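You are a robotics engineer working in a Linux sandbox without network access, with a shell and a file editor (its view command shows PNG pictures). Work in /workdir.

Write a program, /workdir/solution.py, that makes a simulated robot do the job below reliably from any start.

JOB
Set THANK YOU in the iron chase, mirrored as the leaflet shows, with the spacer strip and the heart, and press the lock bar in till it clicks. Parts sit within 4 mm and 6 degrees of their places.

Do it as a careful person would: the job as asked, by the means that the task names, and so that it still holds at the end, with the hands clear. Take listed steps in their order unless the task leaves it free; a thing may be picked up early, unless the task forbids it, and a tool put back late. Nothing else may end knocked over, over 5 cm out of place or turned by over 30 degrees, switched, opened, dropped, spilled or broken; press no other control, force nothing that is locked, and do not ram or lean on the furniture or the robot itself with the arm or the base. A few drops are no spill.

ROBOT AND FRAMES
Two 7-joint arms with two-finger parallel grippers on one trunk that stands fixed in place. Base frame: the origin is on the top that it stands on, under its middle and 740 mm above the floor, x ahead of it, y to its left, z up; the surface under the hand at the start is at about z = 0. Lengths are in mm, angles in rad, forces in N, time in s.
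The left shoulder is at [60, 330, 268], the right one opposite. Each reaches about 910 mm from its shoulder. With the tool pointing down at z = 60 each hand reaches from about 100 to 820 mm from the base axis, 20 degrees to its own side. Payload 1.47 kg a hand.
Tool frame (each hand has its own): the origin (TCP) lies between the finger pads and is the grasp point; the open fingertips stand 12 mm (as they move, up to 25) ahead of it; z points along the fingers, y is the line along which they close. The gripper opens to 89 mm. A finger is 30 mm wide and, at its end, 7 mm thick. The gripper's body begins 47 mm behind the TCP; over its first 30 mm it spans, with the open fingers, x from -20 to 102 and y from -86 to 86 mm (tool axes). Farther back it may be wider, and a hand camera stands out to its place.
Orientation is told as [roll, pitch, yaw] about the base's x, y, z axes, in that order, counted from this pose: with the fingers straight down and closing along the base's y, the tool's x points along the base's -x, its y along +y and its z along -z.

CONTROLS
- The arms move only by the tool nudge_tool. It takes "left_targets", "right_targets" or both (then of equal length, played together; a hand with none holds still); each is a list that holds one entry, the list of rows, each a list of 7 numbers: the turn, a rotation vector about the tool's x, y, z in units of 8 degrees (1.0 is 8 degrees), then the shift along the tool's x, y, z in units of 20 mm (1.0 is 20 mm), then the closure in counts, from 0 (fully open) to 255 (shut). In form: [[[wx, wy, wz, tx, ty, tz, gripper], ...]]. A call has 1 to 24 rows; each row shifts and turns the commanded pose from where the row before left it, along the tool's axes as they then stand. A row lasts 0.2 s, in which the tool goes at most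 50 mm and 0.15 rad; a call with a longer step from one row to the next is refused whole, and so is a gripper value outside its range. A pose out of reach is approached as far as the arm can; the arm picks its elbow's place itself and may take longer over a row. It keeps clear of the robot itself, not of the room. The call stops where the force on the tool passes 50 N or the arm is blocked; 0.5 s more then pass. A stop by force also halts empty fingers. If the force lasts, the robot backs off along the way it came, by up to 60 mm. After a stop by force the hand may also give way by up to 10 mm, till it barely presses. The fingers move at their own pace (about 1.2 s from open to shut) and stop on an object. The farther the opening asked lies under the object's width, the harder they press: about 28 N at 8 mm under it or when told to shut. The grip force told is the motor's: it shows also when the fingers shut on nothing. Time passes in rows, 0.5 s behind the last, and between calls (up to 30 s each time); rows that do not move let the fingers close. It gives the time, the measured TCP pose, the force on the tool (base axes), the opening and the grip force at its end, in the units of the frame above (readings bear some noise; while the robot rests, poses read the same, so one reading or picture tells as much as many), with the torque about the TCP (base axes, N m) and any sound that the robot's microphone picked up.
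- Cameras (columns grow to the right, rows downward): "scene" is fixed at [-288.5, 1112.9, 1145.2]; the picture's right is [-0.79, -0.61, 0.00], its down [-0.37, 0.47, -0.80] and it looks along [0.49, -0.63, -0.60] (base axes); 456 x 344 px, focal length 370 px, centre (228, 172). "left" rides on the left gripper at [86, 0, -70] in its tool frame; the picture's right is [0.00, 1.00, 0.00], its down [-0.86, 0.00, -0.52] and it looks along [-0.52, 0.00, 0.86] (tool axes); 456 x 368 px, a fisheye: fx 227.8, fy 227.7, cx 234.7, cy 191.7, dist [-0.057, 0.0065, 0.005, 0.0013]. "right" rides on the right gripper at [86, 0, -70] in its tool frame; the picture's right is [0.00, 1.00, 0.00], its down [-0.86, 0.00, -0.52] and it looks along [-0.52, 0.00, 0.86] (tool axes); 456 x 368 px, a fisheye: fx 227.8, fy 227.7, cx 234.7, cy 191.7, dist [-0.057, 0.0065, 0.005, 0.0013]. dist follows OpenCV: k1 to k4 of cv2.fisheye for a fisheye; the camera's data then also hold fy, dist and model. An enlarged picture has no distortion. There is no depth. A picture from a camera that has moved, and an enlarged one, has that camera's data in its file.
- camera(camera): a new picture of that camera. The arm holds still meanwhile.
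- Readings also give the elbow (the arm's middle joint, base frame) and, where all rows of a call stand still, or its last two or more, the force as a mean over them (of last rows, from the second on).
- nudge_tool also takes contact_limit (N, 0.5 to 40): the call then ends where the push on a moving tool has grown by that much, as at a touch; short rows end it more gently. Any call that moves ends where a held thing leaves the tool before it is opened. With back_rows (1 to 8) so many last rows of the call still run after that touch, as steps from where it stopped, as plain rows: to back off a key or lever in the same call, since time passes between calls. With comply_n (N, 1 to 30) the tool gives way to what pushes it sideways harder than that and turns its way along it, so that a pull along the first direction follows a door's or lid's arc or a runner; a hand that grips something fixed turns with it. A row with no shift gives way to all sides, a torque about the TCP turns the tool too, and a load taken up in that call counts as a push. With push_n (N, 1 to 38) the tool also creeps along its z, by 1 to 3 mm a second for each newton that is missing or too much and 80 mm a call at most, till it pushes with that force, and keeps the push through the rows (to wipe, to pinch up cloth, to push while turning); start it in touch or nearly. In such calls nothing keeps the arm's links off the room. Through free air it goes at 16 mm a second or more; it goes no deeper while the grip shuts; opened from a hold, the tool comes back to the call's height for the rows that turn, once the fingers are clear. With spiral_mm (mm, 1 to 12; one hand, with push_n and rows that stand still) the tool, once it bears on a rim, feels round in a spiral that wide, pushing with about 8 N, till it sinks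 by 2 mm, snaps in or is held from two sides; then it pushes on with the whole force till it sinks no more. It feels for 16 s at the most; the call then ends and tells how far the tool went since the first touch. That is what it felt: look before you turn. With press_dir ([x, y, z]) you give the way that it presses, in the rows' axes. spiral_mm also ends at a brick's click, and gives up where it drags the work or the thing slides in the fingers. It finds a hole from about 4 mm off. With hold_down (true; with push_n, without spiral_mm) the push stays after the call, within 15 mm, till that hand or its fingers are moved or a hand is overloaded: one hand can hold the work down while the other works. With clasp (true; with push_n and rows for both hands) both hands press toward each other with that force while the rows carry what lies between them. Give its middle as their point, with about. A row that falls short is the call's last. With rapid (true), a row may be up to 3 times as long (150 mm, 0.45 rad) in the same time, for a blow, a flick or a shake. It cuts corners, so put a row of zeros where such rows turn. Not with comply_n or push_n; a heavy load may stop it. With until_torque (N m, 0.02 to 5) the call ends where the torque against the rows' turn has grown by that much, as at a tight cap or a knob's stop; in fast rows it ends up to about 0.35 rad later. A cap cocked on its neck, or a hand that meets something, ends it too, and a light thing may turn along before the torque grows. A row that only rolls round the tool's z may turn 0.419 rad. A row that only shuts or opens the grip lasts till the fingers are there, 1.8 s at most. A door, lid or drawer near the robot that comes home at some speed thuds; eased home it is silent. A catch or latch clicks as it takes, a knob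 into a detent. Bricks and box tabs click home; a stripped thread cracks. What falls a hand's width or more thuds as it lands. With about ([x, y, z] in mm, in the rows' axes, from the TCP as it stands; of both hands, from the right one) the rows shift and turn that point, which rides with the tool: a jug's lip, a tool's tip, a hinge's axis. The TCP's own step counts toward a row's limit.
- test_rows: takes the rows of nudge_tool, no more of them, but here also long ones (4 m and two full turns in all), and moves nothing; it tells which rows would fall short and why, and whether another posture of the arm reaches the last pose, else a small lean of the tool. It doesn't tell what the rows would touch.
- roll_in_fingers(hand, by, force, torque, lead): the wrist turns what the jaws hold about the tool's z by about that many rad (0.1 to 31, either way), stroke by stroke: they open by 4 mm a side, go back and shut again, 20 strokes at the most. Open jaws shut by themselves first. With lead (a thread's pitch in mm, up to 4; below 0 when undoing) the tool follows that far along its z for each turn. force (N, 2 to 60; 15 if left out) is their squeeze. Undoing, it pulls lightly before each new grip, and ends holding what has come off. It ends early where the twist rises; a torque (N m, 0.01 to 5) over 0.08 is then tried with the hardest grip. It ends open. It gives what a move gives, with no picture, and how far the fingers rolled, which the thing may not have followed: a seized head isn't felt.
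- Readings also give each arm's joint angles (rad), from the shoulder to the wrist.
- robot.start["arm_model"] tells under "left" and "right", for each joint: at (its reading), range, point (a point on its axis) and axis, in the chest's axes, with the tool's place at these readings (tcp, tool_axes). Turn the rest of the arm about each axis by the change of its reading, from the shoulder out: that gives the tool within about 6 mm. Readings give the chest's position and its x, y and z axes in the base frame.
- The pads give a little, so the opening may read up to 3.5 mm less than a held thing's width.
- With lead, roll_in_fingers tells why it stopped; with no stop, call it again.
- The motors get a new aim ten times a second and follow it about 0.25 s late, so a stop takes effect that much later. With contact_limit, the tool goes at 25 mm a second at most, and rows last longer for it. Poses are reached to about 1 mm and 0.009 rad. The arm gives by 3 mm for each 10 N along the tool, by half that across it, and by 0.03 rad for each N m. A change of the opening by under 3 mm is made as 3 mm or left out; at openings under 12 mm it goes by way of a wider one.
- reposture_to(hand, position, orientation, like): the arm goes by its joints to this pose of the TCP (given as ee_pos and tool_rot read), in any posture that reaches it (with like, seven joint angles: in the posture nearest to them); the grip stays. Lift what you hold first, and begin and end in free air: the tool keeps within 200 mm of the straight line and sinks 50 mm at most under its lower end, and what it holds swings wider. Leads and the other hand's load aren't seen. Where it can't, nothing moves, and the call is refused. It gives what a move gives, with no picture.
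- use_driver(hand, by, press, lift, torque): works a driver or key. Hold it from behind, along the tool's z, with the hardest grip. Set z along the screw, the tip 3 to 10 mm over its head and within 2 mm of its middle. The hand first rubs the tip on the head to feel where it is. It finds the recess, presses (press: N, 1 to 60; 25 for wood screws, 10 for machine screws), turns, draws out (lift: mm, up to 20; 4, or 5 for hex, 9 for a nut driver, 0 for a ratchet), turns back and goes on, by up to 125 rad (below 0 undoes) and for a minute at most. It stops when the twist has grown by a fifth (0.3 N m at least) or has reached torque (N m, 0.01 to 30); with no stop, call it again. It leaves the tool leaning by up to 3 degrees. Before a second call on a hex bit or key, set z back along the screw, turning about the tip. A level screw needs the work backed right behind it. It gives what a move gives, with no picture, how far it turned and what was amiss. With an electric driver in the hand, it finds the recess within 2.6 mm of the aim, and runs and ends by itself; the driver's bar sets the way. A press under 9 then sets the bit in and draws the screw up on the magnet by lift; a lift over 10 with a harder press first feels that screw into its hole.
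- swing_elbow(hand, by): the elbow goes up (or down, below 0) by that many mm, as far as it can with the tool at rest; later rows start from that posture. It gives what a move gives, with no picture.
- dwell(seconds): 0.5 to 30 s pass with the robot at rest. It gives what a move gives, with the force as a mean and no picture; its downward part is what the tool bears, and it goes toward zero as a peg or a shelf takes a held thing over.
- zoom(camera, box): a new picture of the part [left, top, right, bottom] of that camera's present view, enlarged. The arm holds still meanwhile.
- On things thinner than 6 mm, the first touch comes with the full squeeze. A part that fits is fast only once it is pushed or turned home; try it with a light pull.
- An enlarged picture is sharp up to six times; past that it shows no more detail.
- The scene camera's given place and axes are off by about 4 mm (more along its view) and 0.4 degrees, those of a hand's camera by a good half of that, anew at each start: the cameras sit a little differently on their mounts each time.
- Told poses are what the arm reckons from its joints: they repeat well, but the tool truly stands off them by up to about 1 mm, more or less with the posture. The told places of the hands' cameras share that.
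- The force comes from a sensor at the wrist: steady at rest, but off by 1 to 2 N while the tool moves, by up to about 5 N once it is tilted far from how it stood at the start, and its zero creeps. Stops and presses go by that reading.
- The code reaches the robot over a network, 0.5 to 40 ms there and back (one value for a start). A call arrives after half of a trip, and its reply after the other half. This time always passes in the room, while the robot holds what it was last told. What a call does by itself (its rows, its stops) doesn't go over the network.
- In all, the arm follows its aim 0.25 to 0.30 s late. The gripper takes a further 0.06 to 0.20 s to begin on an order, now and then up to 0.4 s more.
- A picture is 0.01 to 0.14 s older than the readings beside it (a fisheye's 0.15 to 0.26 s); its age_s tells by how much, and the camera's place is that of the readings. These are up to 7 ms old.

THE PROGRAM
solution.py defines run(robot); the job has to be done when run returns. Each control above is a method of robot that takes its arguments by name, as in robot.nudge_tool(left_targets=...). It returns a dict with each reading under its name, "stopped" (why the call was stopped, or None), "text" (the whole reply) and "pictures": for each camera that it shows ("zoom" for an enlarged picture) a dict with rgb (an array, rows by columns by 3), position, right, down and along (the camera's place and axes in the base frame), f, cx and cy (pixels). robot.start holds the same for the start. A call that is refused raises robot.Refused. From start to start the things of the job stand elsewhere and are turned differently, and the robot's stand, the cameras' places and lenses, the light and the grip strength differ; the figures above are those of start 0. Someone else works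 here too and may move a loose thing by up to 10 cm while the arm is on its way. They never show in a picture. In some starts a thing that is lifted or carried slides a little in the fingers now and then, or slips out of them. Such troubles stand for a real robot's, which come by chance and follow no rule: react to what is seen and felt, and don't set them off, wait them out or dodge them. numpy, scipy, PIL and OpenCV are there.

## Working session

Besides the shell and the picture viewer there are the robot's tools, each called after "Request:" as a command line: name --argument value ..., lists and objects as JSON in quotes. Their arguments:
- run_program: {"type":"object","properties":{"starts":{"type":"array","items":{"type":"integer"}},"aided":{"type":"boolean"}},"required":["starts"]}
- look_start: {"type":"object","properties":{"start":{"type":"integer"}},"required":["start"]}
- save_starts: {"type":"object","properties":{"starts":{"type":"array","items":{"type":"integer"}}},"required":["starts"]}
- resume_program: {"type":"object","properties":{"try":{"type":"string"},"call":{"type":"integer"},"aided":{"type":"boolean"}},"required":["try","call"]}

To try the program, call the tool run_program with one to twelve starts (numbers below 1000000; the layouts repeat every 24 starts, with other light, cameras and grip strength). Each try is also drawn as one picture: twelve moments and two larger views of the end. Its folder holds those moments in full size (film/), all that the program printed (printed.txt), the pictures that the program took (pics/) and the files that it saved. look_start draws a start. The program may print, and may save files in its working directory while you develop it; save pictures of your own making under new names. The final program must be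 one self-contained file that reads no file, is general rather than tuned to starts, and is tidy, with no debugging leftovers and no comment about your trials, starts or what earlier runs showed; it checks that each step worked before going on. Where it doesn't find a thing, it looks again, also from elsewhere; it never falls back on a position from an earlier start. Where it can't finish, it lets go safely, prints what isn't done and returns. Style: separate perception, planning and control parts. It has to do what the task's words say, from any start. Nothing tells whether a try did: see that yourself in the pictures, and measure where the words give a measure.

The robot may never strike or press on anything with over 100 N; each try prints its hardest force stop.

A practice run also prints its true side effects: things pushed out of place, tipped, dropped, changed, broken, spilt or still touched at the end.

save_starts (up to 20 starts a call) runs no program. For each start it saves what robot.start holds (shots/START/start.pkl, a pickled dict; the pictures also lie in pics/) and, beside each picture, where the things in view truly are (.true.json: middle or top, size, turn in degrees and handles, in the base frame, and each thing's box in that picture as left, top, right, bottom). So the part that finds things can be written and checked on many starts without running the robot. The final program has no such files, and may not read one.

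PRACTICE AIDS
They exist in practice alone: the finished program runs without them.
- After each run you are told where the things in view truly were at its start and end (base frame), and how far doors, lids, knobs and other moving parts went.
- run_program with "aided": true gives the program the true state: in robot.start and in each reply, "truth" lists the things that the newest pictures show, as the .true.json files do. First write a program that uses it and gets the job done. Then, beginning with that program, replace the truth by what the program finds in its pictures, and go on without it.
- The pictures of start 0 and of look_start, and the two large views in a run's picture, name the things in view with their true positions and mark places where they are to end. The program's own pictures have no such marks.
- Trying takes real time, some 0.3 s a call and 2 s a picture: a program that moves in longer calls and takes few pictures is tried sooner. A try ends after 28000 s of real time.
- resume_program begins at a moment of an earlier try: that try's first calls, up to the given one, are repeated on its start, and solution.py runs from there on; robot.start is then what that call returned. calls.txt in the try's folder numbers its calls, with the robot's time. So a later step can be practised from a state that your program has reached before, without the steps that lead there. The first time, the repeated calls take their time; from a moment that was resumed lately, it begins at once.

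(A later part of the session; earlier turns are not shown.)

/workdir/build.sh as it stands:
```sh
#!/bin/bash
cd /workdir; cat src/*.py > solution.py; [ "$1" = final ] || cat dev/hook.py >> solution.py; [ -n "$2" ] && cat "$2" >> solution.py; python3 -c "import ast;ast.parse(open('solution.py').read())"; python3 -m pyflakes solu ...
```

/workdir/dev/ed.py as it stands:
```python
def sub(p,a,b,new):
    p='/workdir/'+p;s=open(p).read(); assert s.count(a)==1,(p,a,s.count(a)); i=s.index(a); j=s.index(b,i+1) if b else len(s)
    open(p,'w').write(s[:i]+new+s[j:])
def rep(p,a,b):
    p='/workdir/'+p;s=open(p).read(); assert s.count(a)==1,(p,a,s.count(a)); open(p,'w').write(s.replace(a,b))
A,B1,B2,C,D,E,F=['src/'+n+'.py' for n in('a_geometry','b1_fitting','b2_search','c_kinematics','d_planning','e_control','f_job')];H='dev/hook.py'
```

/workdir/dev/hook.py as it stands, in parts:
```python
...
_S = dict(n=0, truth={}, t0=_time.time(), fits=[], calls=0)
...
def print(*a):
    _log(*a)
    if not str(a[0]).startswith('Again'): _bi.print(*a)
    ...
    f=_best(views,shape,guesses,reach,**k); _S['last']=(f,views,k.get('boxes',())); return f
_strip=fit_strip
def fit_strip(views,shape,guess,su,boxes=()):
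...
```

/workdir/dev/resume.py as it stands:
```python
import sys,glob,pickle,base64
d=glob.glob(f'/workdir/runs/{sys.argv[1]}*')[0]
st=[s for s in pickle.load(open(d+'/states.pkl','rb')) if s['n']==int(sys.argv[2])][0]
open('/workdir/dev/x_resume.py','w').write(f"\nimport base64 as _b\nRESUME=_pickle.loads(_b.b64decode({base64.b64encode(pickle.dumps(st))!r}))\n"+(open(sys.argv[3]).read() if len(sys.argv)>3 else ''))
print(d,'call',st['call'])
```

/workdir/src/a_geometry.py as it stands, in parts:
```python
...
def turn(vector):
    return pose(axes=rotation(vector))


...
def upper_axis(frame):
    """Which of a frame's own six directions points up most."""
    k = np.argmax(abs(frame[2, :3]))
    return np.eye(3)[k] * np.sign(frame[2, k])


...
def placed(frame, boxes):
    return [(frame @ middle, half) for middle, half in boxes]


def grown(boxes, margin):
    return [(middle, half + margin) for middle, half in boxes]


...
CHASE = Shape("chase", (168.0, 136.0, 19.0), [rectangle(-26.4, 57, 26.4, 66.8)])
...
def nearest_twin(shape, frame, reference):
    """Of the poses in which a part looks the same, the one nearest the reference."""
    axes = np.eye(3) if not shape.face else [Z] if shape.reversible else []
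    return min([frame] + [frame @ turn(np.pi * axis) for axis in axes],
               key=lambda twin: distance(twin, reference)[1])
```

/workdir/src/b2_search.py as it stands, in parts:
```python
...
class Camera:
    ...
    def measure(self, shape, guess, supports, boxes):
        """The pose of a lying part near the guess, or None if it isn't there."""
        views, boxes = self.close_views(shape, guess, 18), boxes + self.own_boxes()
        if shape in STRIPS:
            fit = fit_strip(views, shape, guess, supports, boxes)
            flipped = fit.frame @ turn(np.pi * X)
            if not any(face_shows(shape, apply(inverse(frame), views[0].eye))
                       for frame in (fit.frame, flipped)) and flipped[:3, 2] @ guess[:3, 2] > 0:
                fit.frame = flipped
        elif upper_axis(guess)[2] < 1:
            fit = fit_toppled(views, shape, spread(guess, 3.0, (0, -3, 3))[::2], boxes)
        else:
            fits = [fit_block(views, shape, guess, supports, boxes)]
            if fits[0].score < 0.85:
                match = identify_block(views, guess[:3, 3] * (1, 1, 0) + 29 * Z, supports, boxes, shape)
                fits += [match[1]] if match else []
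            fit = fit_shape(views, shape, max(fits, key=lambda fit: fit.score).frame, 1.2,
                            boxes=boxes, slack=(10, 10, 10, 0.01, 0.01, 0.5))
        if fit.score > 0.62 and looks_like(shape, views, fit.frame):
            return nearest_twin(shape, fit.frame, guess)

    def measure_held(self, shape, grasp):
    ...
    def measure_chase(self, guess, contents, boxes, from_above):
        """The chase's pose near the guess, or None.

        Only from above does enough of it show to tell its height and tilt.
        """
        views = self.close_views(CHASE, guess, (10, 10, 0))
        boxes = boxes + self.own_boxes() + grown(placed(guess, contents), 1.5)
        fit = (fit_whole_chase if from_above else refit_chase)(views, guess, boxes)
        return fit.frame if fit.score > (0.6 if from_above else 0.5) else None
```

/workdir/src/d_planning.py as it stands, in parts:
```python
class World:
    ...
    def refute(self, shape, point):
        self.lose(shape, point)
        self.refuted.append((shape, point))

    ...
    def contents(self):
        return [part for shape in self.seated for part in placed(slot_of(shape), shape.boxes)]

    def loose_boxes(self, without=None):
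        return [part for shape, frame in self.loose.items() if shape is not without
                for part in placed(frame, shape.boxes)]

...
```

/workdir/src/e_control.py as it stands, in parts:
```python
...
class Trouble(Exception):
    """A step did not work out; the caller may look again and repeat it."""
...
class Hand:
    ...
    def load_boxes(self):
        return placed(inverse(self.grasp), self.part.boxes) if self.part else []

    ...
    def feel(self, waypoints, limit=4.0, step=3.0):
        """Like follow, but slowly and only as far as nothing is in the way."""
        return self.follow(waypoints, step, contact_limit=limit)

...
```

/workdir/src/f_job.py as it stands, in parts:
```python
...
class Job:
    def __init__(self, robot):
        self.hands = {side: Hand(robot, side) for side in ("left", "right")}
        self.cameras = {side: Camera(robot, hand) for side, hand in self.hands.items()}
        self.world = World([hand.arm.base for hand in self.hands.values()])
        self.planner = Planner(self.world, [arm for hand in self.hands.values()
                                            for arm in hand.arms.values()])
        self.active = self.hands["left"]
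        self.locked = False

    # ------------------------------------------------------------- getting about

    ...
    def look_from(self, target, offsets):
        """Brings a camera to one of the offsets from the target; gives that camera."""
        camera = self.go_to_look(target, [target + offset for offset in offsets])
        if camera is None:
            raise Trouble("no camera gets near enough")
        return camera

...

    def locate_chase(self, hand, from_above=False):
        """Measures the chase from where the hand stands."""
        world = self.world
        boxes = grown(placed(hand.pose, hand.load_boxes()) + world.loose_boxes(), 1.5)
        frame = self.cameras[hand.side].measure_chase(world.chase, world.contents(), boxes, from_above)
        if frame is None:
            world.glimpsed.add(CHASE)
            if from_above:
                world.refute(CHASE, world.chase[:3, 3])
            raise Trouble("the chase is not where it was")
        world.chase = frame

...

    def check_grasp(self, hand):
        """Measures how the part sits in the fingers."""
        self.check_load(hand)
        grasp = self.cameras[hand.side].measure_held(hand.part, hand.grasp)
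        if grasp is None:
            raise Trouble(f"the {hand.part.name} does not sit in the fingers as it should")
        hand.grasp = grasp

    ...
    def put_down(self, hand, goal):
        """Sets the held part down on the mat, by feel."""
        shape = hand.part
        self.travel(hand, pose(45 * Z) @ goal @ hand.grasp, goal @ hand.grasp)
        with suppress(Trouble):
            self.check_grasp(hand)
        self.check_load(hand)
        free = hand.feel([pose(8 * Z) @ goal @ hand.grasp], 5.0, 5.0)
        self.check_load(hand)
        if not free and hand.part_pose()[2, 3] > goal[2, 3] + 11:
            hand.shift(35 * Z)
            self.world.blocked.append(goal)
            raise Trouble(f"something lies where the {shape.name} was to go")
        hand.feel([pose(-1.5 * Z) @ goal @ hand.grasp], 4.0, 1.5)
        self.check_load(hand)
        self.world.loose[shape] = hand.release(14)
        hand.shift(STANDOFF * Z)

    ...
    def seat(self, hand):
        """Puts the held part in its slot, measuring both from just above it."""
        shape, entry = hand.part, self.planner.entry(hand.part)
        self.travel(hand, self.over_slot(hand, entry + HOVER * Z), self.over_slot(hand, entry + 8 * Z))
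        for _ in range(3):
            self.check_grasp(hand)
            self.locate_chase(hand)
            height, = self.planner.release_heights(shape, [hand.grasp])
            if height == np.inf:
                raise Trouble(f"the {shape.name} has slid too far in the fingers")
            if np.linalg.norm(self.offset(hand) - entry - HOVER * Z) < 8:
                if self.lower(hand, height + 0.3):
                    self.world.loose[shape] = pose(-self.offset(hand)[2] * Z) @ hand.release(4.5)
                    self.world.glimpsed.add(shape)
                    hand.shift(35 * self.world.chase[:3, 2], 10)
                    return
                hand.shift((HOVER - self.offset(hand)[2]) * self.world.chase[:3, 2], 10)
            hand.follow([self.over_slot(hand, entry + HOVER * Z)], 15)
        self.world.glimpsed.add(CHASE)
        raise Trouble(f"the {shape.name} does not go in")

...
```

View /workdir/m1.png

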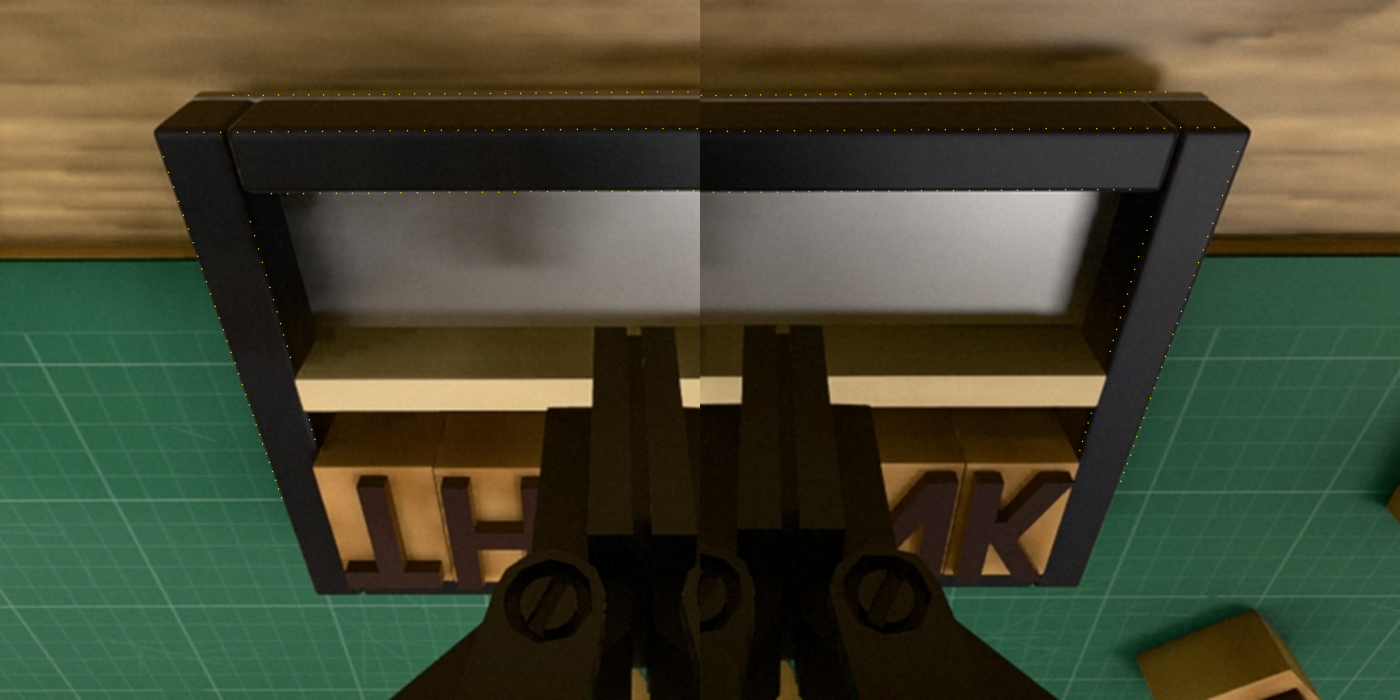

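```bash
cd /workdir/dev; cat > e1.py <<'E'
from ed import *
sub(F,'''    def locate_chase(self, hand, from_above=False):''','''    def check_grasp''','''    def measure_chase(self, hand, from_above):
        world, camera = self.world, self.cameras[hand.side]
        boxes = grown(placed(hand.pose, hand.load_boxes()) + world.loose_boxes(), 1.5)
        return camera.measure_chase(world.chase, world.contents(), boxes, from_above)

    def look_at_chase(self):
        """Measures the chase from above; gives the camera, which stays there."""
        world = self.world
        camera = self.look_from(world.chase[:3, 3], [(dx, dy, 200) for dx, dy in (
            (0, 0), (50, 0), (-50, 0), (0, 50), (0, -50), (100, 0))])
        frame = self.measure_chase(camera.hand, from_above=True)
        if frame is None:
            world.refute(CHASE, world.chase[:3, 3])
            raise Trouble("the chase is not where it was")
        world.chase = frame
        return camera

    def confirm_chase(self, hand):
        """Measures the chase from just over it.

        Little of it may show there, so if that fails again after a new look from above, the hand
        goes on by feel.
        """
        frame = self.measure_chase(hand, from_above=False)
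        failed_before, self.chase_unclear = self.chase_unclear, frame is None
        if frame is not None:
            self.world.chase = frame
        elif not failed_before:
            self.world.glimpsed.add(CHASE)
            raise Trouble("the chase may have moved")

''')
rep(F,'''            self.check_grasp(hand)
            self.locate_chase(hand)''','''            self.check_grasp(hand)
            self.confirm_chase(hand)''')
rep(F,'''        self.locate_chase(hand)
''','''        self.confirm_chase(hand)
''')
rep(F,'''        self.locked = False

''','''        self.chase_unclear = False
        self.locked = False

''')
rep(B2,'(0.6 if from_above else 0.5)','(0.6 if from_above else 0.42)')
rep(H,'''_strip=fit_strip''','''_refit=refit_chase
def refit_chase(views,guess,boxes):
    f=_refit(views,guess,boxes); _S['last']=(f,views,boxes); return f
_strip=fit_strip''')
E
python3 e1.py; cd ..; grep -E "^#(2[89][0-9]|3[0-4][0-9]|50[0-9]|51[0-9]|52[0-9]|53[0-5]) " runs/023_start103/log.txt | grep -vE "sink|slide|  ! " | sed 's/vs guess.*//'| cut -c1-200;  echo; grep -E "^#(2[2-5][0-9]) " runs/023_start107/log.txt | grep -vE "sink|slide|  ! " | sed 's/vs guess.*//'| cut -c1-170
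```

```text
#284 468s release K [-0.75 0.19 8.00 r[-0.1 -0.4  0. ]] F [ 1.2 -0.2 -0.3]
#292 479s chase above 0.88 (217.9,4.0,17.3 y-176.8 T0.8) true(217,5,18.0 y-177 T0) [-1.61 1.85 0.24 r[-0.2 -0.1 -0.2]]
#293 479s measure K True 0.98 (276.5,-27.2,20.5 y-176.5 T0.6) true(275,-26,22.4 y-176 T0) 
#293 479s SEATED K misfit 0.30 [-0.83 0.36 -1.92 r[-0.2  0.1  0.3]]
#293 479s STATE spacer left [ 2.6 -0.  -1.7  2.3  0.2  1.  -2.4]
#293 479s  plan spacer left 0 4.2 False
#295 482s   TEST left hand would fall short: row 10, 11 (row 10: joint 4 at its end (1 is at the shoulder); short by 6.0 mm and 0.052 rad; another posture of the arm reaches the last pose)
#295 482s Again: the arm does not get there.
#295 482s STATE spacer left [ 2.6 -0.  -1.7  2.3  0.2  1.  -2.4]
#295 482s  plan spacer left -1 8.5 False
#299 493s reposture left True 0 [184. 805. 383.] [-1.3 -0.5  0.   2.6  0.3  0.  -2.4] d0.10 [165.]
#300 495s reposture left True 0 [252. 774. 368.] [-1.3 -0.5  0.   2.6 -0.8  0.  -1.7] d0.02 [152.]
#301 497s reposture left True -1 [262. 733. 306.] [-1.3 -0.5  0.   2.6 -1.8  0.  -1. ] d0.04 [142.]
#302 499s reposture left True -1 [205. 721. 257.] [-1.3 -0.5  0.   2.6 -2.8  0.  -0.4] d0.08 [111.]
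#303 502s reposture left True -1 [149. 617. 180.] [-2.9 -0.3  1.5  2.2 -2.8 -1.  -0.4] d0.01 [68.]
#304 502s   TEST left hand would fall short: row 11, 14 (row 11: the arm would meet the robot's body; short by 7.0 mm and 0.052 rad; another posture of the arm reaches the last pose)
#304 502s Again: the arm does not get there.
#304 502s STATE spacer left [-2.9 -0.3  1.5  2.2 -2.8 -1.  -0.4]
#304 502s  plan spacer left -1 9.0 False
#308 508s measure spacer True 0.98 (162.4,417.5,16.9 y-11.5 T0.4) true(162,419,17.0 y169 T0) 
#308 508s  plan spacer left 0 5.4 False
#311 515s reposture left True -1 [204. 722. 257.] [-1.3 -0.5  0.   2.6 -2.9  0.  -1.2] d0.01 [110.]
#312 516s reposture left True -1 [259. 730. 298.] [-1.3 -0.5  0.   2.6 -1.9  0.  -0.8] d0.03 [143.]
#313 518s reposture left True 0 [259. 766. 358.] [-1.3 -0.5  0.   2.6 -1.   0.  -0.4] d0.06 [148.]
#314 520s reposture left True 0 [206. 800. 386.] [-1.3 -0.5  0.   2.6 -0.   0.  -0. ] d0.01 [174.]
#315 522s reposture left True 0 [149. 616. 179.] [-1.3 -0.5 -0.   2.7 -0.   1.  -0. ] d0.03 [151.]
#319 526s measure spacer True 0.93 (161.6,417.4,16.9 y168.5 T0.0) true(162,419,17.0 y169 T0) 
#320 526s   TEST left hand would fall short: row 9, 10, 11, 12, 13, 14, 15, 16, 17, 18, 19, 20, 21 (row 9: the arm would meet the robot's body; short by 15.0 mm and 0.209 rad; another posture of the a
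#320 526s Again: the arm does not get there.
#320 526s STATE spacer left [-1.3 -0.9  1.2  2.9  0.5  1.3  2.2]
#320 526s  plan spacer left 0 9.5 (350.0,-125.0,17.0 y0.0 T0.0)
#325 537s measure spacer True 0.91 (160.4,419.9,17.1 y168.5 T0.2) true(162,419,17.0 y169 T0) 
#326 537s PICK spacer left open 23.0 tuck 0 grasp [-48.4   0.   22. ] [-0.94  0.   -0.34] goal (350.0,-125.0,17.0 y0.0 T0.0)
#334 553s   short left [29.68  0.1 ] [ 319. -101.   83.] [ 3.1 -1.3 -1.6  2.1 -1.6  1.6 -1. ] [-0.2 -0.6 -0.1]
#334 553s Again: the arm was held up.
#338 557s held spacer 0.63 [-0.10 -1.35 -3.44 r[0.  1.4 0.3]] w8.8
#340 561s release spacer [-89.68 -124.14 -3.91 r[ -0.5   1.9 176.5]] F [ 0.1 -0.3 -0.3]
#342 564s STATE spacer left [ 2.2 -1.4 -1.2  2.9 -1.5  1.6 -1.2]
#342 564s  plan spacer left 0 0.4 False
#347 568s measure spacer True 0.99 (301.0,124.3,17.0 y-0.5 T0.0) true(300,126,17.0 y0 T0) 
#348 568s PICK spacer left open 23.0 tuck 0 grasp [-0.   0.  22.5] [-1.  0.  0.] goal False
#505 820s release U [0.01 0.37 9.65 r[ 0.4 -0.  -0.1]] F [1.2 0.  0.2]
#513 832s chase above 0.86 (217.9,4.2,16.8 y-176.8 T0.8) true(217,5,18.0 y-177 T0) [-2.15 2.15 0.21 r[-0.3 -0.2 -0.1]]
#514 832s measure U True 0.89 (219.1,21.2,21.1 y-176.9 T0.7) true(218,22,22.4 y-177 T0) 
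#514 832s SEATED U misfit 0.05 [-0.48 0.01 0.11 r[-0.1  0.1 -0.1]]
#514 832s STATE heart left [ 2.5 -0.8 -1.5  2.3 -0.6  1.1 -1.8]
#514 832s DRAG heart None 0
#514 832s Again: there is no way to take the heart.
#514 832s STATE heart left [ 2.5 -0.8 -1.5  2.3 -0.6  1.1 -1.8]
#515 832s   TEST left hand would fall short: row 12, 13, 14, 15, 16, 17, 18 (row 12: joint 1 at its end (1 is at the shoulder); short by 19.0 mm and 0.192 rad; another posture of the arm reaches the l
#516 832s   TEST left hand would fall short: row 13, 14, 15 (row 13: joint 1 at its end (1 is at the shoulder); short by 12.0 mm and 0.052 rad; another posture of the arm reaches the last pose)
#517 832s   TEST left hand would fall short: row 14, 15, 16, 17, 18 (row 14: joint 1 at its end (1 is at the shoulder); short by 7.0 mm and 0.052 rad; another posture of the arm reaches the last pose)
#518 832s   TEST left hand would fall short: row 8, 9, 10, 11, 12 (row 8: joint 1 at its end (1 is at the shoulder); short by 12.0 mm and 0.035 rad; another posture of the arm reaches the last pose)
#519 832s   TEST left hand would fall short: row 11, 12, 13, 14, 15, 16, 17, 18 (row 11: joint 1 at its end (1 is at the shoulder); short by 16.0 mm and 0.209 rad; another posture of the arm reaches t
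#520 832s   TEST left hand would fall short: row 12, 13, 14, 15, 16, 17, 18 (row 12: joint 1 at its end (1 is at the shoulder); short by 20.0 mm and 0.175 rad; another posture of the arm reaches the l
#521 832s   TEST left hand would fall short: row 14, 15, 16, 17, 18 (row 14: joint 1 at its end (1 is at the shoulder); short by 12.0 mm and 0.087 rad; another posture of the arm reaches the last pose
#522 832s   TEST left hand would fall short: row 8, 9, 10, 11 (row 8: joint 1 at its end (1 is at the shoulder); short by 17.0 mm and 0.052 rad; another posture of the arm reaches the last pose)
#532 877s world [489. -20. 540.] chase (217.9,4.2,16.8 y-176.8 T0.8) missing [] off []
#532 877s  plan heart left 0 0.6 False

#227 391s held spacer 0.86 [-0.03 -0.53 -0.36 r[ 0.  -0.1  0.2]] w8.7
#234 402s offered spacer 0.96 [-2.84 -0.21 -1.05 r[ 0.  -0.1 -0.3]]
#242 417s Again: no place for the spacer.
#244 429s release spacer [-36.47 188.03 0.08 r[-130.5   41.2  -17.3]] F [-0.3 -0.1 -0.5]
#246 432s STATE spacer right [ 2.2 -1.3 -1.7  2.4 -0.7  0.8 -2.8]
#257 442s world [487.  27. 451.] chase (180.1,28.9,16.8 y-110.4 T1.0) missing [] off []
#257 442s  plan spacer left 0 2.2 False
```

```bash
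cd /workdir; grep -E "^#(21[0-9]|22[0-9]|23[0-9]|24[0-2]) " runs/023_start107/log.txt | grep -vE "sink|slide" | sed 's/vs guess.*//'| cut -c1-170; cat dev/st.py; sed -n '/^class Arm/,$p' src/c_kinematics.py
```

```text
#213 377s measure spacer True 0.95 (335.3,215.1,17.1 y179.0 T179.8) true(336,215,17.0 y-1 T0) 
#213 377s  plan spacer left 0 2.0 False
#217 379s measure spacer True 0.93 (335.2,215.4,17.1 y179.0 T179.8) true(336,215,17.0 y-1 T0) 
#218 379s PICK spacer left open 23.0 tuck 0 grasp [-32.    0.  -21.5] [-1.  0.  0.] goal False
#227 391s held spacer 0.86 [-0.03 -0.53 -0.36 r[ 0.  -0.1  0.2]] w8.7
#234 402s offered spacer 0.96 [-2.84 -0.21 -1.05 r[ 0.  -0.1 -0.3]]
#242 417s Again: no place for the spacer.
from lib import *
SH={**BLOCKS,'spacer':SPACER,'lock bar':LOCK_BAR,'chase':CHASE}
def state(run,n):
    S=pickle.load(open(glob.glob(f'/workdir/runs/{run}')[0]+'/states.pkl','rb'));st=[s for s in S if s['n']>=n][0]
    arms=[Arm(st['start'],k,t) for k in('left','right') for t in(0,1,-1)];w=World([a.base for a in arms[::3]]);un=lambda d:{SH[k]:v for k,v in d.items()}
    w.mat,w.leaflet,w.chase=st['mat'],st['leaflet'],st['chase'];w.loose,w.seated,w.lost=un(st['loose']),un(st['seated']),un(st['lost'])
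    return w,Planner(w,arms),st
class Arm:
    """Kinematics of one arm, for many postures at once.

    With `tuck` 1 or -1 its wrist is turned over, one way or the other.  That brings the hand in
    under the forearm, where it reaches close to the arm's own column.
    """

    def __init__(self, start, side, tuck):
        self.side, self.tuck = side, tuck
        description, chest = start["arm_model"][side], np.array(start["chest position"])
        axes, shift = np.eye(3), np.zeros(3)
        self.points, self.axes = [], []
        for angle, point, axis in zip(description["at"], np.array(description["point"]),
                                      np.array(description["axis"])):
            self.points.append(axes @ point + shift + chest)
            self.axes.append(np.round(axes @ axis))
            undo = rotation(-angle * unit(axis))
            shift, axes = axes @ (point - undo @ point) + shift, axes @ undo
        self.tcp = axes @ description["tcp"] + shift + chest
        self.tool_axes = np.round(axes @ np.array(description["tool_axes"]).T)
        limits = np.array(description["range"])
        self.middle, self.half_range = limits.mean(1), (limits[:, 1] - limits[:, 0]) / 2
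        self.base = self.points[0][:2]
        self.sense = self.axes[0][2]
        self.outward = 1.27 * np.sign(self.base[1])     # the azimuth at which it is out of the way
        mast, other = chest[:2], chest[:2] + (self.base - chest[:2]) * (1, -1)
        self.posts = [(np.r_[at, low], np.r_[at, high], radius) for at, low, high, radius in (
            (mast, 0, 85, 50), (mast, 0, 600, 25), (other, 0, 280, 75), (other, 280, 560, 115))]

    def forward(self, joints):
        """TCP positions and axes, and the joints' points and axes."""
        frame = np.tile(np.eye(3), (len(joints), 1, 1))
        at = np.tile(self.points[0], (len(joints), 1))
        points, axes = [], []
        for i, axis in enumerate(self.axes):
            at = at + frame @ (self.points[i] - self.points[max(i - 1, 0)])
            points.append(at)
            axes.append(frame @ axis)
            cross, angle = np.cross(np.eye(3), axis), joints[:, i, None, None]
            frame = frame @ (np.eye(3) + np.sin(angle) * cross
                             + (1 - np.cos(angle)) * (cross @ cross))
        return (at + frame @ (self.tcp - self.points[6]), frame @ self.tool_axes,
                np.stack(points, 1), np.stack(axes, 1))

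    def tools(self, joints):
        return np.array([pose(*pair) for pair in zip(*self.forward(joints)[:2])])

    def clearance(self, joints):
        """Roughly how far the hand and the wrist stay from the rest of the robot."""
        position, frame, points, axes = self.forward(joints)
        shoulder, hinge, wrist = points[:, 1:2], 50 * axes[:, 1:2], points[:, 5:6]
        balls = np.concatenate([position[:, None] + HAND_BALLS[:, :3] @ frame.transpose(0, 2, 1),
                                wrist + 35 * axes[:, 5:6], wrist - 35 * axes[:, 5:6],
                                wrist - 110 * axes[:, 4:5]], 1)
        links = [(shoulder * (1, 1, 0), shoulder, 76), (shoulder - hinge, shoulder + hinge, 76),
                 (shoulder, points[:, 2:3], 76)] + self.posts
        room = np.min([line_distance(balls, start, end) - radius for start, end, radius in links], 0)
        return (room - np.r_[HAND_BALLS[:, 3], 48, 48, 45]).min(1)

    def solve(self, targets, seeds, rounds=30):
        """Joint angles near the seeds, and their margin to the limits (-1: not reached)."""
        joints = np.array(seeds, float)
        for i in range(rounds):
            position, frame, points, axes = self.forward(joints)
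            error = np.c_[(targets[:, :3, 3] - position) / 300,
                          rotation_vector(targets[:, :3, :3] @ frame.transpose(0, 2, 1))]
            transposed = np.concatenate([np.cross(axes, position[:, None] - points) / 300, axes], 2)
            jacobian = transposed.transpose(0, 2, 1)
            margin = self.half_range - abs(joints - self.middle)
            ease = -np.sign(joints - self.middle) * np.clip(0.25 - margin, 0, 0.15)
            ease *= i < rounds - 5
            rest = error[..., None] - jacobian @ ease[..., None]
            step = ease + (transposed @ np.linalg.solve(jacobian @ transposed + 5e-4 * np.eye(6),
                                                        rest))[..., 0]
            joints += step * np.minimum(1, 0.35 / (abs(step).max(1, keepdims=True) + 1e-9))
        reached = (abs(error).max(1) < 2e-3) & (points[:, 3, 2] > 330)
        return joints, np.where(reached, margin.min(1), -1.0)

    def polar(self, position):
        offset = np.asarray(position)[..., :2] - self.base
        return np.hypot(offset[..., 0], offset[..., 1]), np.arctan2(offset[..., 1], offset[..., 0])

    def seeds(self, targets):
        """Rough postures for the targets."""
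        azimuth, tuck = self.polar(targets[:, :3, 3])[1], self.tuck
        seed = ([1.1 * tuck, -0.25, -0.9 * tuck, 2.8, 2.7 * tuck, -0.5, 0.55 * tuck] if tuck
                else [0, 0, 0, 2.0, 0, 1.0, np.pi])
        seeds = np.tile(seed, (len(targets), 1))
        seeds[:, 0] += self.sense * azimuth
        seeds[:, 6] = wrap(seeds[:, 6] + self.sense * (azimuth - tool_yaw(targets)))
        return seeds

    def strain(self, joints, margin):
        """What it costs to come near the joints' limits and the rest of the robot."""
        cost = (12 * np.clip(0.25 - margin, 0, 1) + 3 * np.clip(0.7 - joints[:, 3], 0, 1)
                + 0.4 * np.clip(8 - self.clearance(joints), 0, None))
        if not self.tuck:
            cost += 2 * np.clip(abs(joints[:, 2]) - 0.3, 0, 2)
            cost += 3 * np.clip(abs(joints[:, 6]) - 2.6, 0, 1)
        return np.where((margin < 0.1) | (joints[:, 3] < 0.4), np.inf, cost)

    def costs(self, *stages):
        """What it costs to reach each target of the first stage and to go on from there to its
        targets of the later stages (infinite: out of reach)."""
        stages = np.array(stages)
        rows = self.polar(stages[..., :3, 3])[0].max(0) < (420 if self.tuck else 860)
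        costs = np.where(rows, 0.0, np.inf)
        joints = self.seeds(stages[0, rows])
        for k, targets in enumerate(stages[:, rows] if rows.any() else []):
            joints, margin = self.solve(targets, joints, 14 if k else 30)
            costs[rows] = np.maximum(costs[rows], self.strain(joints, margin))
        return costs + TUCK_COST * abs(self.tuck)

    def aside(self, radius, height, yaw):
        """A tool pose out of the way on the arm's own side; the yaw counts from its azimuth."""
        return tool_pose((*self.base, height) + radius * rotation(self.outward * Z)[:, 0],
                         self.outward + yaw)

    def turnover(self, joints):
        """Postures that lead from one at the arm's side, with a straight wrist, to this tuck."""
        goal = self.aside(300, 180, 0 if self.tuck else np.pi)[None]
        (last,), _ = self.solve(goal, self.seeds(goal))
        return [np.array([self.sense * self.outward, -0.5, 0, 2.6, roll, 0, spin])
                for roll, _, spin in np.linspace(joints[4:], last[4:], 4)] + [last]
```

```bash
cd /workdir/dev; cat > e1.py <<'E'
from ed import *
rep(B2,'''            return nearest_twin(shape, fit.frame, guess)
''','''            frame = nearest_twin(shape, fit.frame, guess)
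            upside_down = not shape.face and upper_axis(frame).sum() < 0
            return frame @ turn(np.pi * X * upside_down)
''')
E
python3 e1.py; cat > x_swing.py <<'E'

def run(robot):
    r=robot.start
    def sh(t,r): _bi.print(t,np.round(r['left_joint angles'],2),np.round(r['left_elbow']),np.round(r['left_ee_pos'],1),r.get('stopped'),[l for l in r['text'].split('\n') if not l.startswith(('left','right','chest'))])
    sh('0',robot.dwell(seconds=0.5))
    for by in (300,300):
        try: sh(by,robot.swing_elbow(hand='left',by=by))
        except robot.Refused as e: _bi.print(e)
E
cd ..; ./build.sh dev dev/x_swing.py; for n in 293 342 514; do python3 dev/resume.py 023_start103 $n; done; grep -h STATE runs/023_*/log.txt | awk -F'[][]' '{split($2,a," "); j=a[3]<0?-a[3]:a[3]; k=int(j*4)/4; c[k]++} END{for(k in c) print k, c[k]}' | sort -n | tr '\n' ';'
```

```text
2534 solution.py
/workdir/runs/023_start103 call 293
/workdir/runs/023_start103 call 342
/workdir/runs/023_start103 call 514
0 13;0.25 15;0.5 8;0.75 3;1 10;1.25 18;1.5 48;1.75 12;2 3;2.25 2;2.5 1;
```

Request:
resume_program --try "023_start103" --call 514

```text
start 103: the program ran to its end; ended at 836 s after 3 calls; force stops 0; side effects: none; picture: runs/024_start103/film.png
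truly, at the start (base frame, mm): iron chase middle [217.0, 5.0, 18.0], turned -177.0 degrees; letter t block middle [293.0, 162.0, 20.0], turned 39.0 degrees; letter h block middle [403.0, -112.0, 20.0], turned -1.0 degrees; letter a block middle [152.0, 219.0, 18.0], turned 49.0 degrees; letter n block middle [185.0, 131.0, 20.0], turned 46.0 degrees; letter k block middle [440.0, 313.0, 20.0], turned 166.0 degrees; letter y block middle [293.0, 290.0, 20.0], turned 69.0 degrees; letter o block middle [285.0, 418.0, 20.0], turned 45.0 degrees; letter u block middle [227.0, -354.0, 20.0], turned -88.0 degrees; heart block middle [384.0, -284.0, 20.0], turned -44.0 degrees; spacer strip middle [162.0, 419.0, 17.0], turned 169.0 degrees; lock bar middle [388.0, 184.0, 16.0], turned 119.0 degrees; green work mat middle [310.0, 0.0, 4.0], turned -90.0 degrees; receipt printer plug middle [770.0, -170.0, 186.0], turned 90.0 degrees; wood type leaflet middle [582.0, 179.0, 133.0], turned -93.0 degrees; outlet box middle [770.0, -170.0, 172.0], turned 90.0 degrees
truly, at the end (base frame, mm): iron chase middle [217.0, 5.0, 18.0], turned -177.0 degrees; letter t block middle [161.0, -32.0, 24.0], turned -177.0 degrees; letter h block middle [189.0, -31.0, 24.0], turned -177.0 degrees; letter a block middle [218.0, -29.0, 24.0], turned -177.0 degrees; letter n block middle [247.0, -27.0, 24.0], turned -177.0 degrees; letter k block middle [275.0, -26.0, 24.0], turned -177.0 degrees; letter y block middle [159.0, 19.0, 24.0], turned -177.0 degrees; letter o block middle [189.0, 21.0, 24.0], turned -177.0 degrees; letter u block middle [218.0, 22.0, 24.0], turned -177.0 degrees; heart block middle [384.0, -284.0, 20.0], turned -44.0 degrees; spacer strip middle [217.0,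 -4.0, 21.0], turned -177.0 degrees; lock bar middle [388.0, 184.0, 16.0], turned 119.0 degrees; green work mat middle [310.0, 0.0, 4.0], turned -90.0 degrees; letter e block middle [225.0, 220.0, 20.0], turned -86.0 degrees; wood type leaflet middle [582.0, 179.0, 133.0], turned -93.0 degrees; letter l block middle [310.0, 360.0, 20.0], turned -100.0 degrees
0 [ 2.52 -0.76 -1.53  2.3  -0.6   1.13 -1.75] [253. 404. 482.] [281.6   6.5 126.7] None ['time_s: 833.6', 'head pan, tilt: [0.01, 1.145]']
300 [ 2.49 -0.21 -1.6   2.33 -0.01  0.97 -2.22] [141. 326. 554.] [281.7   6.5 126.9] None ['time_s: 834.9', 'head pan, tilt: [0.01, 1.145]']
300 [ 2.55 -0.08 -1.66  2.33  0.14  0.97 -2.34] [113. 303. 560.] [281.7   6.5 127.1] None ['time_s: 835.9', 'head pan, tilt: [0.01, 1.145]']
```

```bash
cd /workdir; ./build.sh dev
```

```text
2526 solution.py
```

Request:
run_program --starts '[100,111,113,114,116,117,118,119]' --aided true

```text
start 100: the program ran to its end; ended at 1354 s after 757 calls; force stops 0; side effects: none; picture: runs/025_start100/film.png
truly, at the start (base frame, mm): iron chase middle [234.0, 99.0, 18.0], turned -90.0 degrees; letter t block middle [230.0, 232.0, 20.0], turned 128.0 degrees; letter h block middle [371.0, -164.0, 20.0], turned -32.0 degrees; letter a block middle [195.0, 310.0, 18.0], turned -43.0 degrees; letter n block middle [304.0, -57.0, 20.0], turned -38.0 degrees; letter k block middle [440.0, 378.0, 20.0], turned -59.0 degrees; letter y block middle [366.0, 250.0, 20.0], turned -138.0 degrees; letter o block middle [383.0, 92.0, 20.0], turned -69.0 degrees; letter u block middle [193.0, -470.0, 12.0], turned 18.0 degrees; heart block middle [537.0, -45.0, 16.0], turned -61.0 degrees; spacer strip middle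 [492.0, 207.0, 17.0], turned 89.0 degrees; lock bar middle [433.0, 484.0, 16.0], turned 109.0 degrees; letter l block middle [354.0, 427.0, 20.0], turned -99.0 degrees; letter e block middle [270.0, 286.0, 20.0], turned -85.0 degrees; green work mat middle [356.0, 67.0, 4.0], turned -90.0 degrees; wood type leaflet middle [626.0, 247.0, 133.0], turned -91.0 degrees
truly, at the end (base frame, mm): iron chase middle [234.0, 99.0, 18.0], turned -90.0 degrees; letter t block middle [269.0, 41.0, 24.0], turned -90.0 degrees; letter h block middle [269.0, 69.0, 24.0], turned 90.0 degrees; letter a block middle [268.0, 98.0, 24.0], turned -90.0 degrees; letter n block middle [268.0, 127.0, 24.0], turned 90.0 degrees; letter k block middle [268.0, 155.0, 24.0], turned -90.0 degrees; letter y block middle [218.0, 42.0, 24.0], turned -90.0 degrees; letter o block middle [217.0, 71.0, 24.0], turned 91.0 degrees; letter u block middle [216.0, 100.0, 24.0], turned -89.0 degrees; heart block middle [216.0, 141.0, 24.0], turned -89.0 degrees; spacer strip middle [243.0, 98.0, 21.0], turned -90.0 degrees; lock bar middle [521.0, 183.0, 12.0], turned 89.0 degrees
Not done: lock bar, the click; the lock bar does not come to its place.

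start 111: the program ran to its end; ended at 1055 s after 697 calls; force stops 0; side effects: none; picture: runs/025_start111/film.png
truly, at the start (base frame, mm): iron chase middle [180.0, 97.0, 18.0], turned 2.0 degrees; letter t block middle [157.0, 478.0, 17.0], turned -20.0 degrees; letter h block middle [476.0, 31.0, 17.0], turned 89.0 degrees; letter a block middle [158.0, 583.0, 18.0], turned 172.0 degrees; letter k block middle [320.0, 626.0, 20.0], turned 7.0 degrees; letter y block middle [240.0, 648.0, 20.0], turned 84.0 degrees; letter o block middle [238.0, 382.0, 20.0], turned 12.0 degrees; letter u block middle [237.0, -43.0, 20.0], turned 27.0 degrees; heart block middle [480.0, -50.0, 17.0], turned -32.0 degrees; spacer strip middle [279.0, 476.0, 17.0], turned -7.0 degrees; lock bar middle [452.0, 622.0, 16.0], turned 87.0 degrees; receipt printer plug middle [770.0, 30.0, 186.0], turned 90.0 degrees; outlet box middle [770.0, 30.0, 172.0], turned 90.0 degrees; green work mat middle [314.0, 215.0, 4.0], turned -90.0 degrees; butterfly seal box middle [822.0, 159.0, 192.0], turned -92.0 degrees; butterfly seal box middle [821.0, 161.0, 180.0], turned -89.0 degrees
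truly, at the end (base frame, mm): iron chase middle [180.0, 98.0, 18.0], turned 2.0 degrees; letter t block middle [237.0, 133.0, 24.0], turned 2.0 degrees; letter h block middle [209.0, 132.0, 24.0], turned 2.0 degrees; letter a block middle [180.0, 132.0, 24.0], turned 2.0 degrees; letter n block middle [151.0, 131.0, 24.0], turned 2.0 degrees; letter k block middle [123.0, 130.0, 24.0], turned 2.0 degrees; letter y block middle [237.0, 82.0, 24.0], turned 2.0 degrees; letter o block middle [207.0, 81.0, 24.0], turned 1.0 degrees; letter u block middle [178.0, 81.0, 24.0], turned 2.0 degrees; heart block middle [137.0, 79.0, 24.0], turned 2.0 degrees; spacer strip middle [180.0, 106.0, 21.0], turned 2.0 degrees; lock bar middle [182.0, 50.0, 23.0], turned 2.0 degrees; letter l block middle [315.0, 575.0, 20.0], turned -100.0 degrees
THANK YOU is set and locked.

start 113: the program ran to its end; ended at 962 s after 621 calls; force stops 0; side effects: none; picture: runs/025_start113/film.png
truly, at the start (base frame, mm): iron chase middle [247.0, 163.0, 18.0], turned -113.0 degrees; letter t block middle [442.0, 257.0, 20.0], turned 167.0 degrees; letter h block middle [368.0, -83.0, 20.0], turned 10.0 degrees; letter a block middle [179.0, 552.0, 20.0], turned -69.0 degrees; letter n block middle [235.0, 349.0, 20.0], turned 52.0 degrees; letter k block middle [446.0, 472.0, 20.0], turned -156.0 degrees; letter y block middle [335.0, 443.0, 20.0], turned -147.0 degrees; letter o block middle [380.0, 272.0, 20.0], turned 13.0 degrees; letter u block middle [173.0, -155.0, 20.0], turned -32.0 degrees; heart block middle [421.0, 91.0, 20.0], turned -76.0 degrees; spacer strip middle [182.0, 417.0, 17.0], turned 94.0 degrees; lock bar middle [220.0, 645.0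, 16.0], turned 159.0 degrees; green work mat middle [318.0, 221.0, 4.0], turned -90.0 degrees; receipt printer plug middle [770.0, 30.0, 186.0], turned 90.0 degrees; outlet box middle [770.0, 30.0, 172.0], turned 90.0 degrees; letter l block middle [316.0, 581.0, 20.0], turned -100.0 degrees
truly, at the end (base frame, mm): iron chase middle [247.0, 163.0, 18.0], turned -113.0 degrees; letter t block middle [257.0, 97.0, 24.0], turned -113.0 degrees; letter h block middle [267.0, 122.0, 24.0], turned -113.0 degrees; letter a block middle [278.0, 149.0, 24.0], turned -113.0 degrees; letter n block middle [290.0, 176.0, 24.0], turned 67.0 degrees; letter k block middle [301.0, 203.0, 24.0], turned -113.0 degrees; letter y block middle [210.0, 117.0, 24.0], turned -113.0 degrees; letter o block middle [221.0, 144.0, 24.0], turned -113.0 degrees; letter u block middle [232.0, 171.0, 24.0], turned -113.0 degrees; heart block middle [248.0, 209.0, 24.0], turned -113.0 degrees; spacer strip middle [255.0, 159.0, 21.0], turned -113.0 degrees; lock bar middle [204.0, 181.0, 23.0], turned 67.0 degrees; letter l block middle [316.0, 580.0, 20.0], turned -100.0 degrees
THANK YOU is set and locked.

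start 114: the program ran to its end; ended at 915 s after 581 calls; force stops 0; side effects: none; picture: runs/025_start114/film.png
truly, at the start (base frame, mm): iron chase middle [236.0, 150.0, 18.0], turned 117.0 degrees; letter t block middle [491.0, 246.0, 20.0], turned -148.0 degrees; letter h block middle [338.0, -111.0, 20.0], turned -78.0 degrees; letter a block middle [291.0, 566.0, 20.0], turned 48.0 degrees; letter n block middle [317.0, 291.0, 20.0], turned -113.0 degrees; letter k block middle [382.0, 296.0, 20.0], turned -40.0 degrees; letter y block middle [197.0, 426.0, 17.0], turned 30.0 degrees; letter o block middle [338.0, 373.0, 20.0], turned 13.0 degrees; letter u block middle [240.0, -94.0, 20.0], turned 115.0 degrees; heart block middle [333.0, -37.0, 20.0], turned -129.0 degrees; spacer strip middle [435.0, 320.0, 17.0], turned -86.0 degrees; lock bar middle [480.0, 449.0, 16.0], turned 100.0 degrees; green work mat middle [360.0, 150.0, 4.0], turned -90.0 degrees; letter l block middle [360.0, 510.0, 20.0], turned -100.0 degrees; letter e block middle [275.0, 370.0, 20.0], turned -86.0 degrees; receipt printer plug middle [820.0, -20.0, 186.0], turned 90.0 degrees
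truly, at the end (base frame, mm): iron chase middle [236.0, 150.0, 18.0], turned 117.0 degrees; letter t block middle [179.0, 186.0, 24.0], turned 117.0 degrees; letter h block middle [192.0, 162.0, 24.0], turned -63.0 degrees; letter a block middle [205.0, 136.0, 24.0], turned 117.0 degrees; letter n block middle [218.0, 109.0, 24.0], turned -63.0 degrees; letter k block middle [231.0, 84.0, 24.0], turned 117.0 degrees; letter y block middle [225.0, 208.0, 24.0], turned 117.0 degrees; letter o block middle [239.0, 182.0, 24.0], turned -63.0 degrees; letter u block middle [252.0, 156.0, 24.0], turned 117.0 degrees; heart block middle [270.0, 120.0, 24.0], turned 117.0 degrees; spacer strip middle [228.0, 147.0, 21.0], turned -63.0 degrees; lock bar middle [278.0, 172.0, 23.0], turned 117.0 degrees
THANK YOU is set and locked.

start 116: the program ran to its end; ended at 927 s after 585 calls; force stops 0; side effects: none; picture: runs/025_start116/film.png
truly, at the start (base frame, mm): iron chase middle [303.0, 17.0, 18.0], turned -163.0 degrees; letter t block middle [494.0, 321.0, 20.0], turned -67.0 degrees; letter h block middle [375.0, -110.0, 20.0], turned 98.0 degrees; letter a block middle [200.0, 331.0, 17.0], turned 70.0 degrees; letter n block middle [201.0, 197.0, 18.0], turned -62.0 degrees; letter k block middle [295.0, 546.0, 20.0], turned -155.0 degrees; letter y block middle [323.0, 272.0, 20.0], turned 94.0 degrees; letter o block middle [217.0, 516.0, 20.0], turned 82.0 degrees; letter u block middle [218.0, -343.0, 20.0], turned 17.0 degrees; heart block middle [530.0, -178.0, 16.0], turned -10.0 degrees; spacer strip middle [351.0, 160.0, 17.0], turned 155.0 degrees; lock bar middle [419.0, 353.0, 16.0], turned 79.0 degrees; letter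 l block middle [360.0, 460.0, 20.0], turned -100.0 degrees; letter e block middle [275.0, 320.0, 20.0], turned -86.0 degrees; green work mat middle [360.0, 100.0, 4.0], turned -90.0 degrees; wood type leaflet middle [634.0, 290.0, 133.0], turned -90.0 degrees
truly, at the end (base frame, mm): iron chase middle [303.0, 17.0, 18.0], turned -163.0 degrees; letter t block middle [258.0, -33.0, 24.0], turned -163.0 degrees; letter h block middle [284.0, -25.0, 24.0], turned -163.0 degrees; letter a block middle [312.0, -16.0, 24.0], turned -163.0 degrees; letter n block middle [340.0, -7.0, 24.0], turned 17.0 degrees; letter k block middle [367.0, 1.0, 24.0], turned -163.0 degrees; letter y block middle [244.0, 16.0, 24.0], turned -163.0 degrees; letter o block middle [272.0, 25.0, 24.0], turned -163.0 degrees; letter u block middle [300.0, 33.0, 24.0], turned -163.0 degrees; heart block middle [338.0, 45.0, 24.0], turned -163.0 degrees; spacer strip middle [305.0, 8.0, 21.0], turned -163.0 degrees; lock bar middle [289.0, 62.0, 23.0], turned -163.0 degrees
THANK YOU is set and locked.

start 117: the program ran to its end; ended at 954 s after 627 calls; force stops 0; side effects: none; picture: runs/025_start117/film.png
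truly, at the start (base frame, mm): iron chase middle [172.0, 198.0, 18.0], turned 89.0 degrees; letter t block middle [164.0, 417.0, 20.0], turned 4.0 degrees; letter h block middle [279.0, -25.0, 20.0], turned 86.0 degrees; letter a block middle [371.0, 559.0, 20.0], turned -97.0 degrees; letter n block middle [198.0, 28.0, 20.0], turned -112.0 degrees; letter k block middle [450.0, 579.0, 20.0], turned -170.0 degrees; letter y block middle [334.0, 620.0, 20.0], turned 93.0 degrees; letter o block middle [250.0, 639.0, 20.0], turned 13.0 degrees; letter u block middle [173.0, -132.0, 20.0], turned 49.0 degrees; heart block middle [349.0, -81.0, 20.0], turned 168.0 degrees; spacer strip middle [384.0, 297.0, 17.0], turned -87.0 degrees; lock bar middle [375.0, 426.0, 16.0], turned -156.0 degrees; till plug middle [770.0, -380.0, 186.0], turned 90.0 degrees; outlet box middle [770.0, -380.0, 172.0], turned 90.0 degrees; wood type leaflet middle [584.0, 390.0, 133.0], turned -90.0 degrees; letter l block middle [310.0, 560.0, 20.0], turned -100.0 degrees
truly, at the end (base frame, mm): iron chase middle [172.0, 199.0, 18.0], turned 89.0 degrees; letter t block middle [139.0, 257.0, 24.0], turned 89.0 degrees; letter h block middle [138.0, 229.0, 24.0], turned 89.0 degrees; letter a block middle [138.0, 200.0, 24.0], turned 89.0 degrees; letter n block middle [137.0, 170.0, 24.0], turned -91.0 degrees; letter k block middle [137.0, 142.0, 24.0], turned 89.0 degrees; letter y block middle [190.0, 255.0, 24.0], turned 89.0 degrees; letter o block middle [189.0, 225.0, 24.0], turned -91.0 degrees; letter u block middle [189.0, 196.0, 24.0], turned 89.0 degrees; heart block middle [188.0, 155.0, 24.0], turned 89.0 degrees; spacer strip middle [163.0, 199.0, 21.0], turned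 -91.0 degrees; lock bar middle [219.0, 198.0, 23.0], turned -91.0 degrees; letter l block middle [310.0, 560.0, 20.0], turned -100.0 degrees
THANK YOU is set and locked.

start 118: the program ran to its end; ended at 838 s after 540 calls; force stops 0; side effects: none; picture: runs/025_start118/film.png
truly, at the start (base frame, mm): iron chase middle [302.0, -9.0, 18.0], turned 77.0 degrees; letter t block middle [199.0, 302.0, 17.0], turned 50.0 degrees; letter h block middle [458.0, -447.0, 20.0], turned 65.0 degrees; letter a block middle [493.0, 253.0, 20.0], turned -2.0 degrees; letter n block middle [152.0, -34.0, 12.0], turned 178.0 degrees; letter k block middle [362.0, 133.0, 20.0], turned -18.0 degrees; letter y block middle [474.0, 184.0, 20.0], turned 159.0 degrees; letter o block middle [215.0, 200.0, 20.0], turned 20.0 degrees; letter u block middle [234.0, -452.0, 20.0], turned -67.0 degrees; heart block middle [364.0, -297.0, 20.0], turned -99.0 degrees; spacer strip middle [504.0, 373.0, 17.0], turned 101.0 degrees; lock bar middle [417.0, 404.0, 16.0], turned -89.0 degrees; green work mat middle [360.0, -50.0, 4.0], turned -90.0 degrees; letter e block middle [275.0, 170.0, 20.0], turned -86.0 degrees; letter l block middle [360.0, 310.0, 20.0], turned -100.0 degrees; wood type leaflet middle [640.0, 148.0, 133.0], turned -89.0 degrees
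truly, at the end (base frame, mm): iron chase middle [302.0, -9.0, 18.0], turned 77.0 degrees; letter t block middle [281.0, 55.0, 24.0], turned 77.0 degrees; letter h block middle [275.0, 28.0, 24.0], turned 77.0 degrees; letter a block middle [269.0, -1.0, 24.0], turned 77.0 degrees; letter n block middle [262.0, -30.0, 24.0], turned 77.0 degrees; letter k block middle [256.0, -57.0, 24.0], turned 77.0 degrees; letter y block middle [331.0, 42.0, 24.0], turned 77.0 degrees; letter o block middle [324.0, 14.0, 24.0], turned 77.0 degrees; letter u block middle [318.0, -15.0, 24.0], turned 77.0 degrees; heart block middle [309.0, -55.0, 24.0], turned 77.0 degrees; spacer strip middle [294.0, -6.0, 21.0], turned 77.0 degrees; lock bar middle [348.0, -19.0, 23.0], turned -103.0 degrees
THANK YOU is set and locked.

start 119: the program ran to its end; ended at 1044 s after 711 calls; force stops 0; side effects: none; picture: runs/025_start119/film.png
truly, at the start (base frame, mm): iron chase middle [219.0, 58.0, 18.0], turned 23.0 degrees; letter t block middle [359.0, 195.0, 20.0], turned -11.0 degrees; letter h block middle [491.0, -81.0, 20.0], turned -24.0 degrees; letter a block middle [349.0, 562.0, 20.0], turned 86.0 degrees; letter n block middle [206.0, 267.0, 20.0], turned -32.0 degrees; letter k block middle [194.0, 474.0, 18.0], turned 69.0 degrees; letter y block middle [477.0, 291.0, 20.0], turned -142.0 degrees; letter o block middle [485.0, 449.0, 20.0], turned 101.0 degrees; letter u block middle [308.0, -75.0, 20.0], turned 59.0 degrees; heart block middle [492.0, -180.0, 20.0], turned 28.0 degrees; spacer strip middle [200.0, 386.0, 17.0], turned 3.0 degrees; lock bar middle [426.0, 553.0, 16.0], turned 104.0 degrees; letter l block middle [353.0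, 473.0, 20.0], turned -100.0 degrees; wood type leaflet middle [637.0, 321.0, 133.0], turned -92.0 degrees; letter e block middle [268.0, 333.0, 20.0], turned -86.0 degrees; green work mat middle [353.0, 113.0, 4.0], turned -90.0 degrees
truly, at the end (base frame, mm): iron chase middle [219.0, 58.0, 18.0], turned 23.0 degrees; letter t block middle [258.0, 112.0, 24.0], turned 23.0 degrees; letter h block middle [233.0, 101.0, 24.0], turned -157.0 degrees; letter a block middle [206.0, 90.0, 24.0], turned 23.0 degrees; letter n block middle [179.0, 78.0, 24.0], turned 23.0 degrees; letter k block middle [152.0, 67.0, 24.0], turned 23.0 degrees; letter y block middle [278.0, 65.0, 24.0], turned 23.0 degrees; letter o block middle [250.0, 53.0, 24.0], turned 23.0 degrees; letter u block middle [224.0, 42.0, 24.0], turned 23.0 degrees; heart block middle [186.0, 26.0, 24.0], turned 23.0 degrees; spacer strip middle [216.0, 66.0, 21.0], turned 23.0 degrees; lock bar middle [237.0, 15.0, 23.0], turned -157.0 degrees
THANK YOU is set and locked.
```

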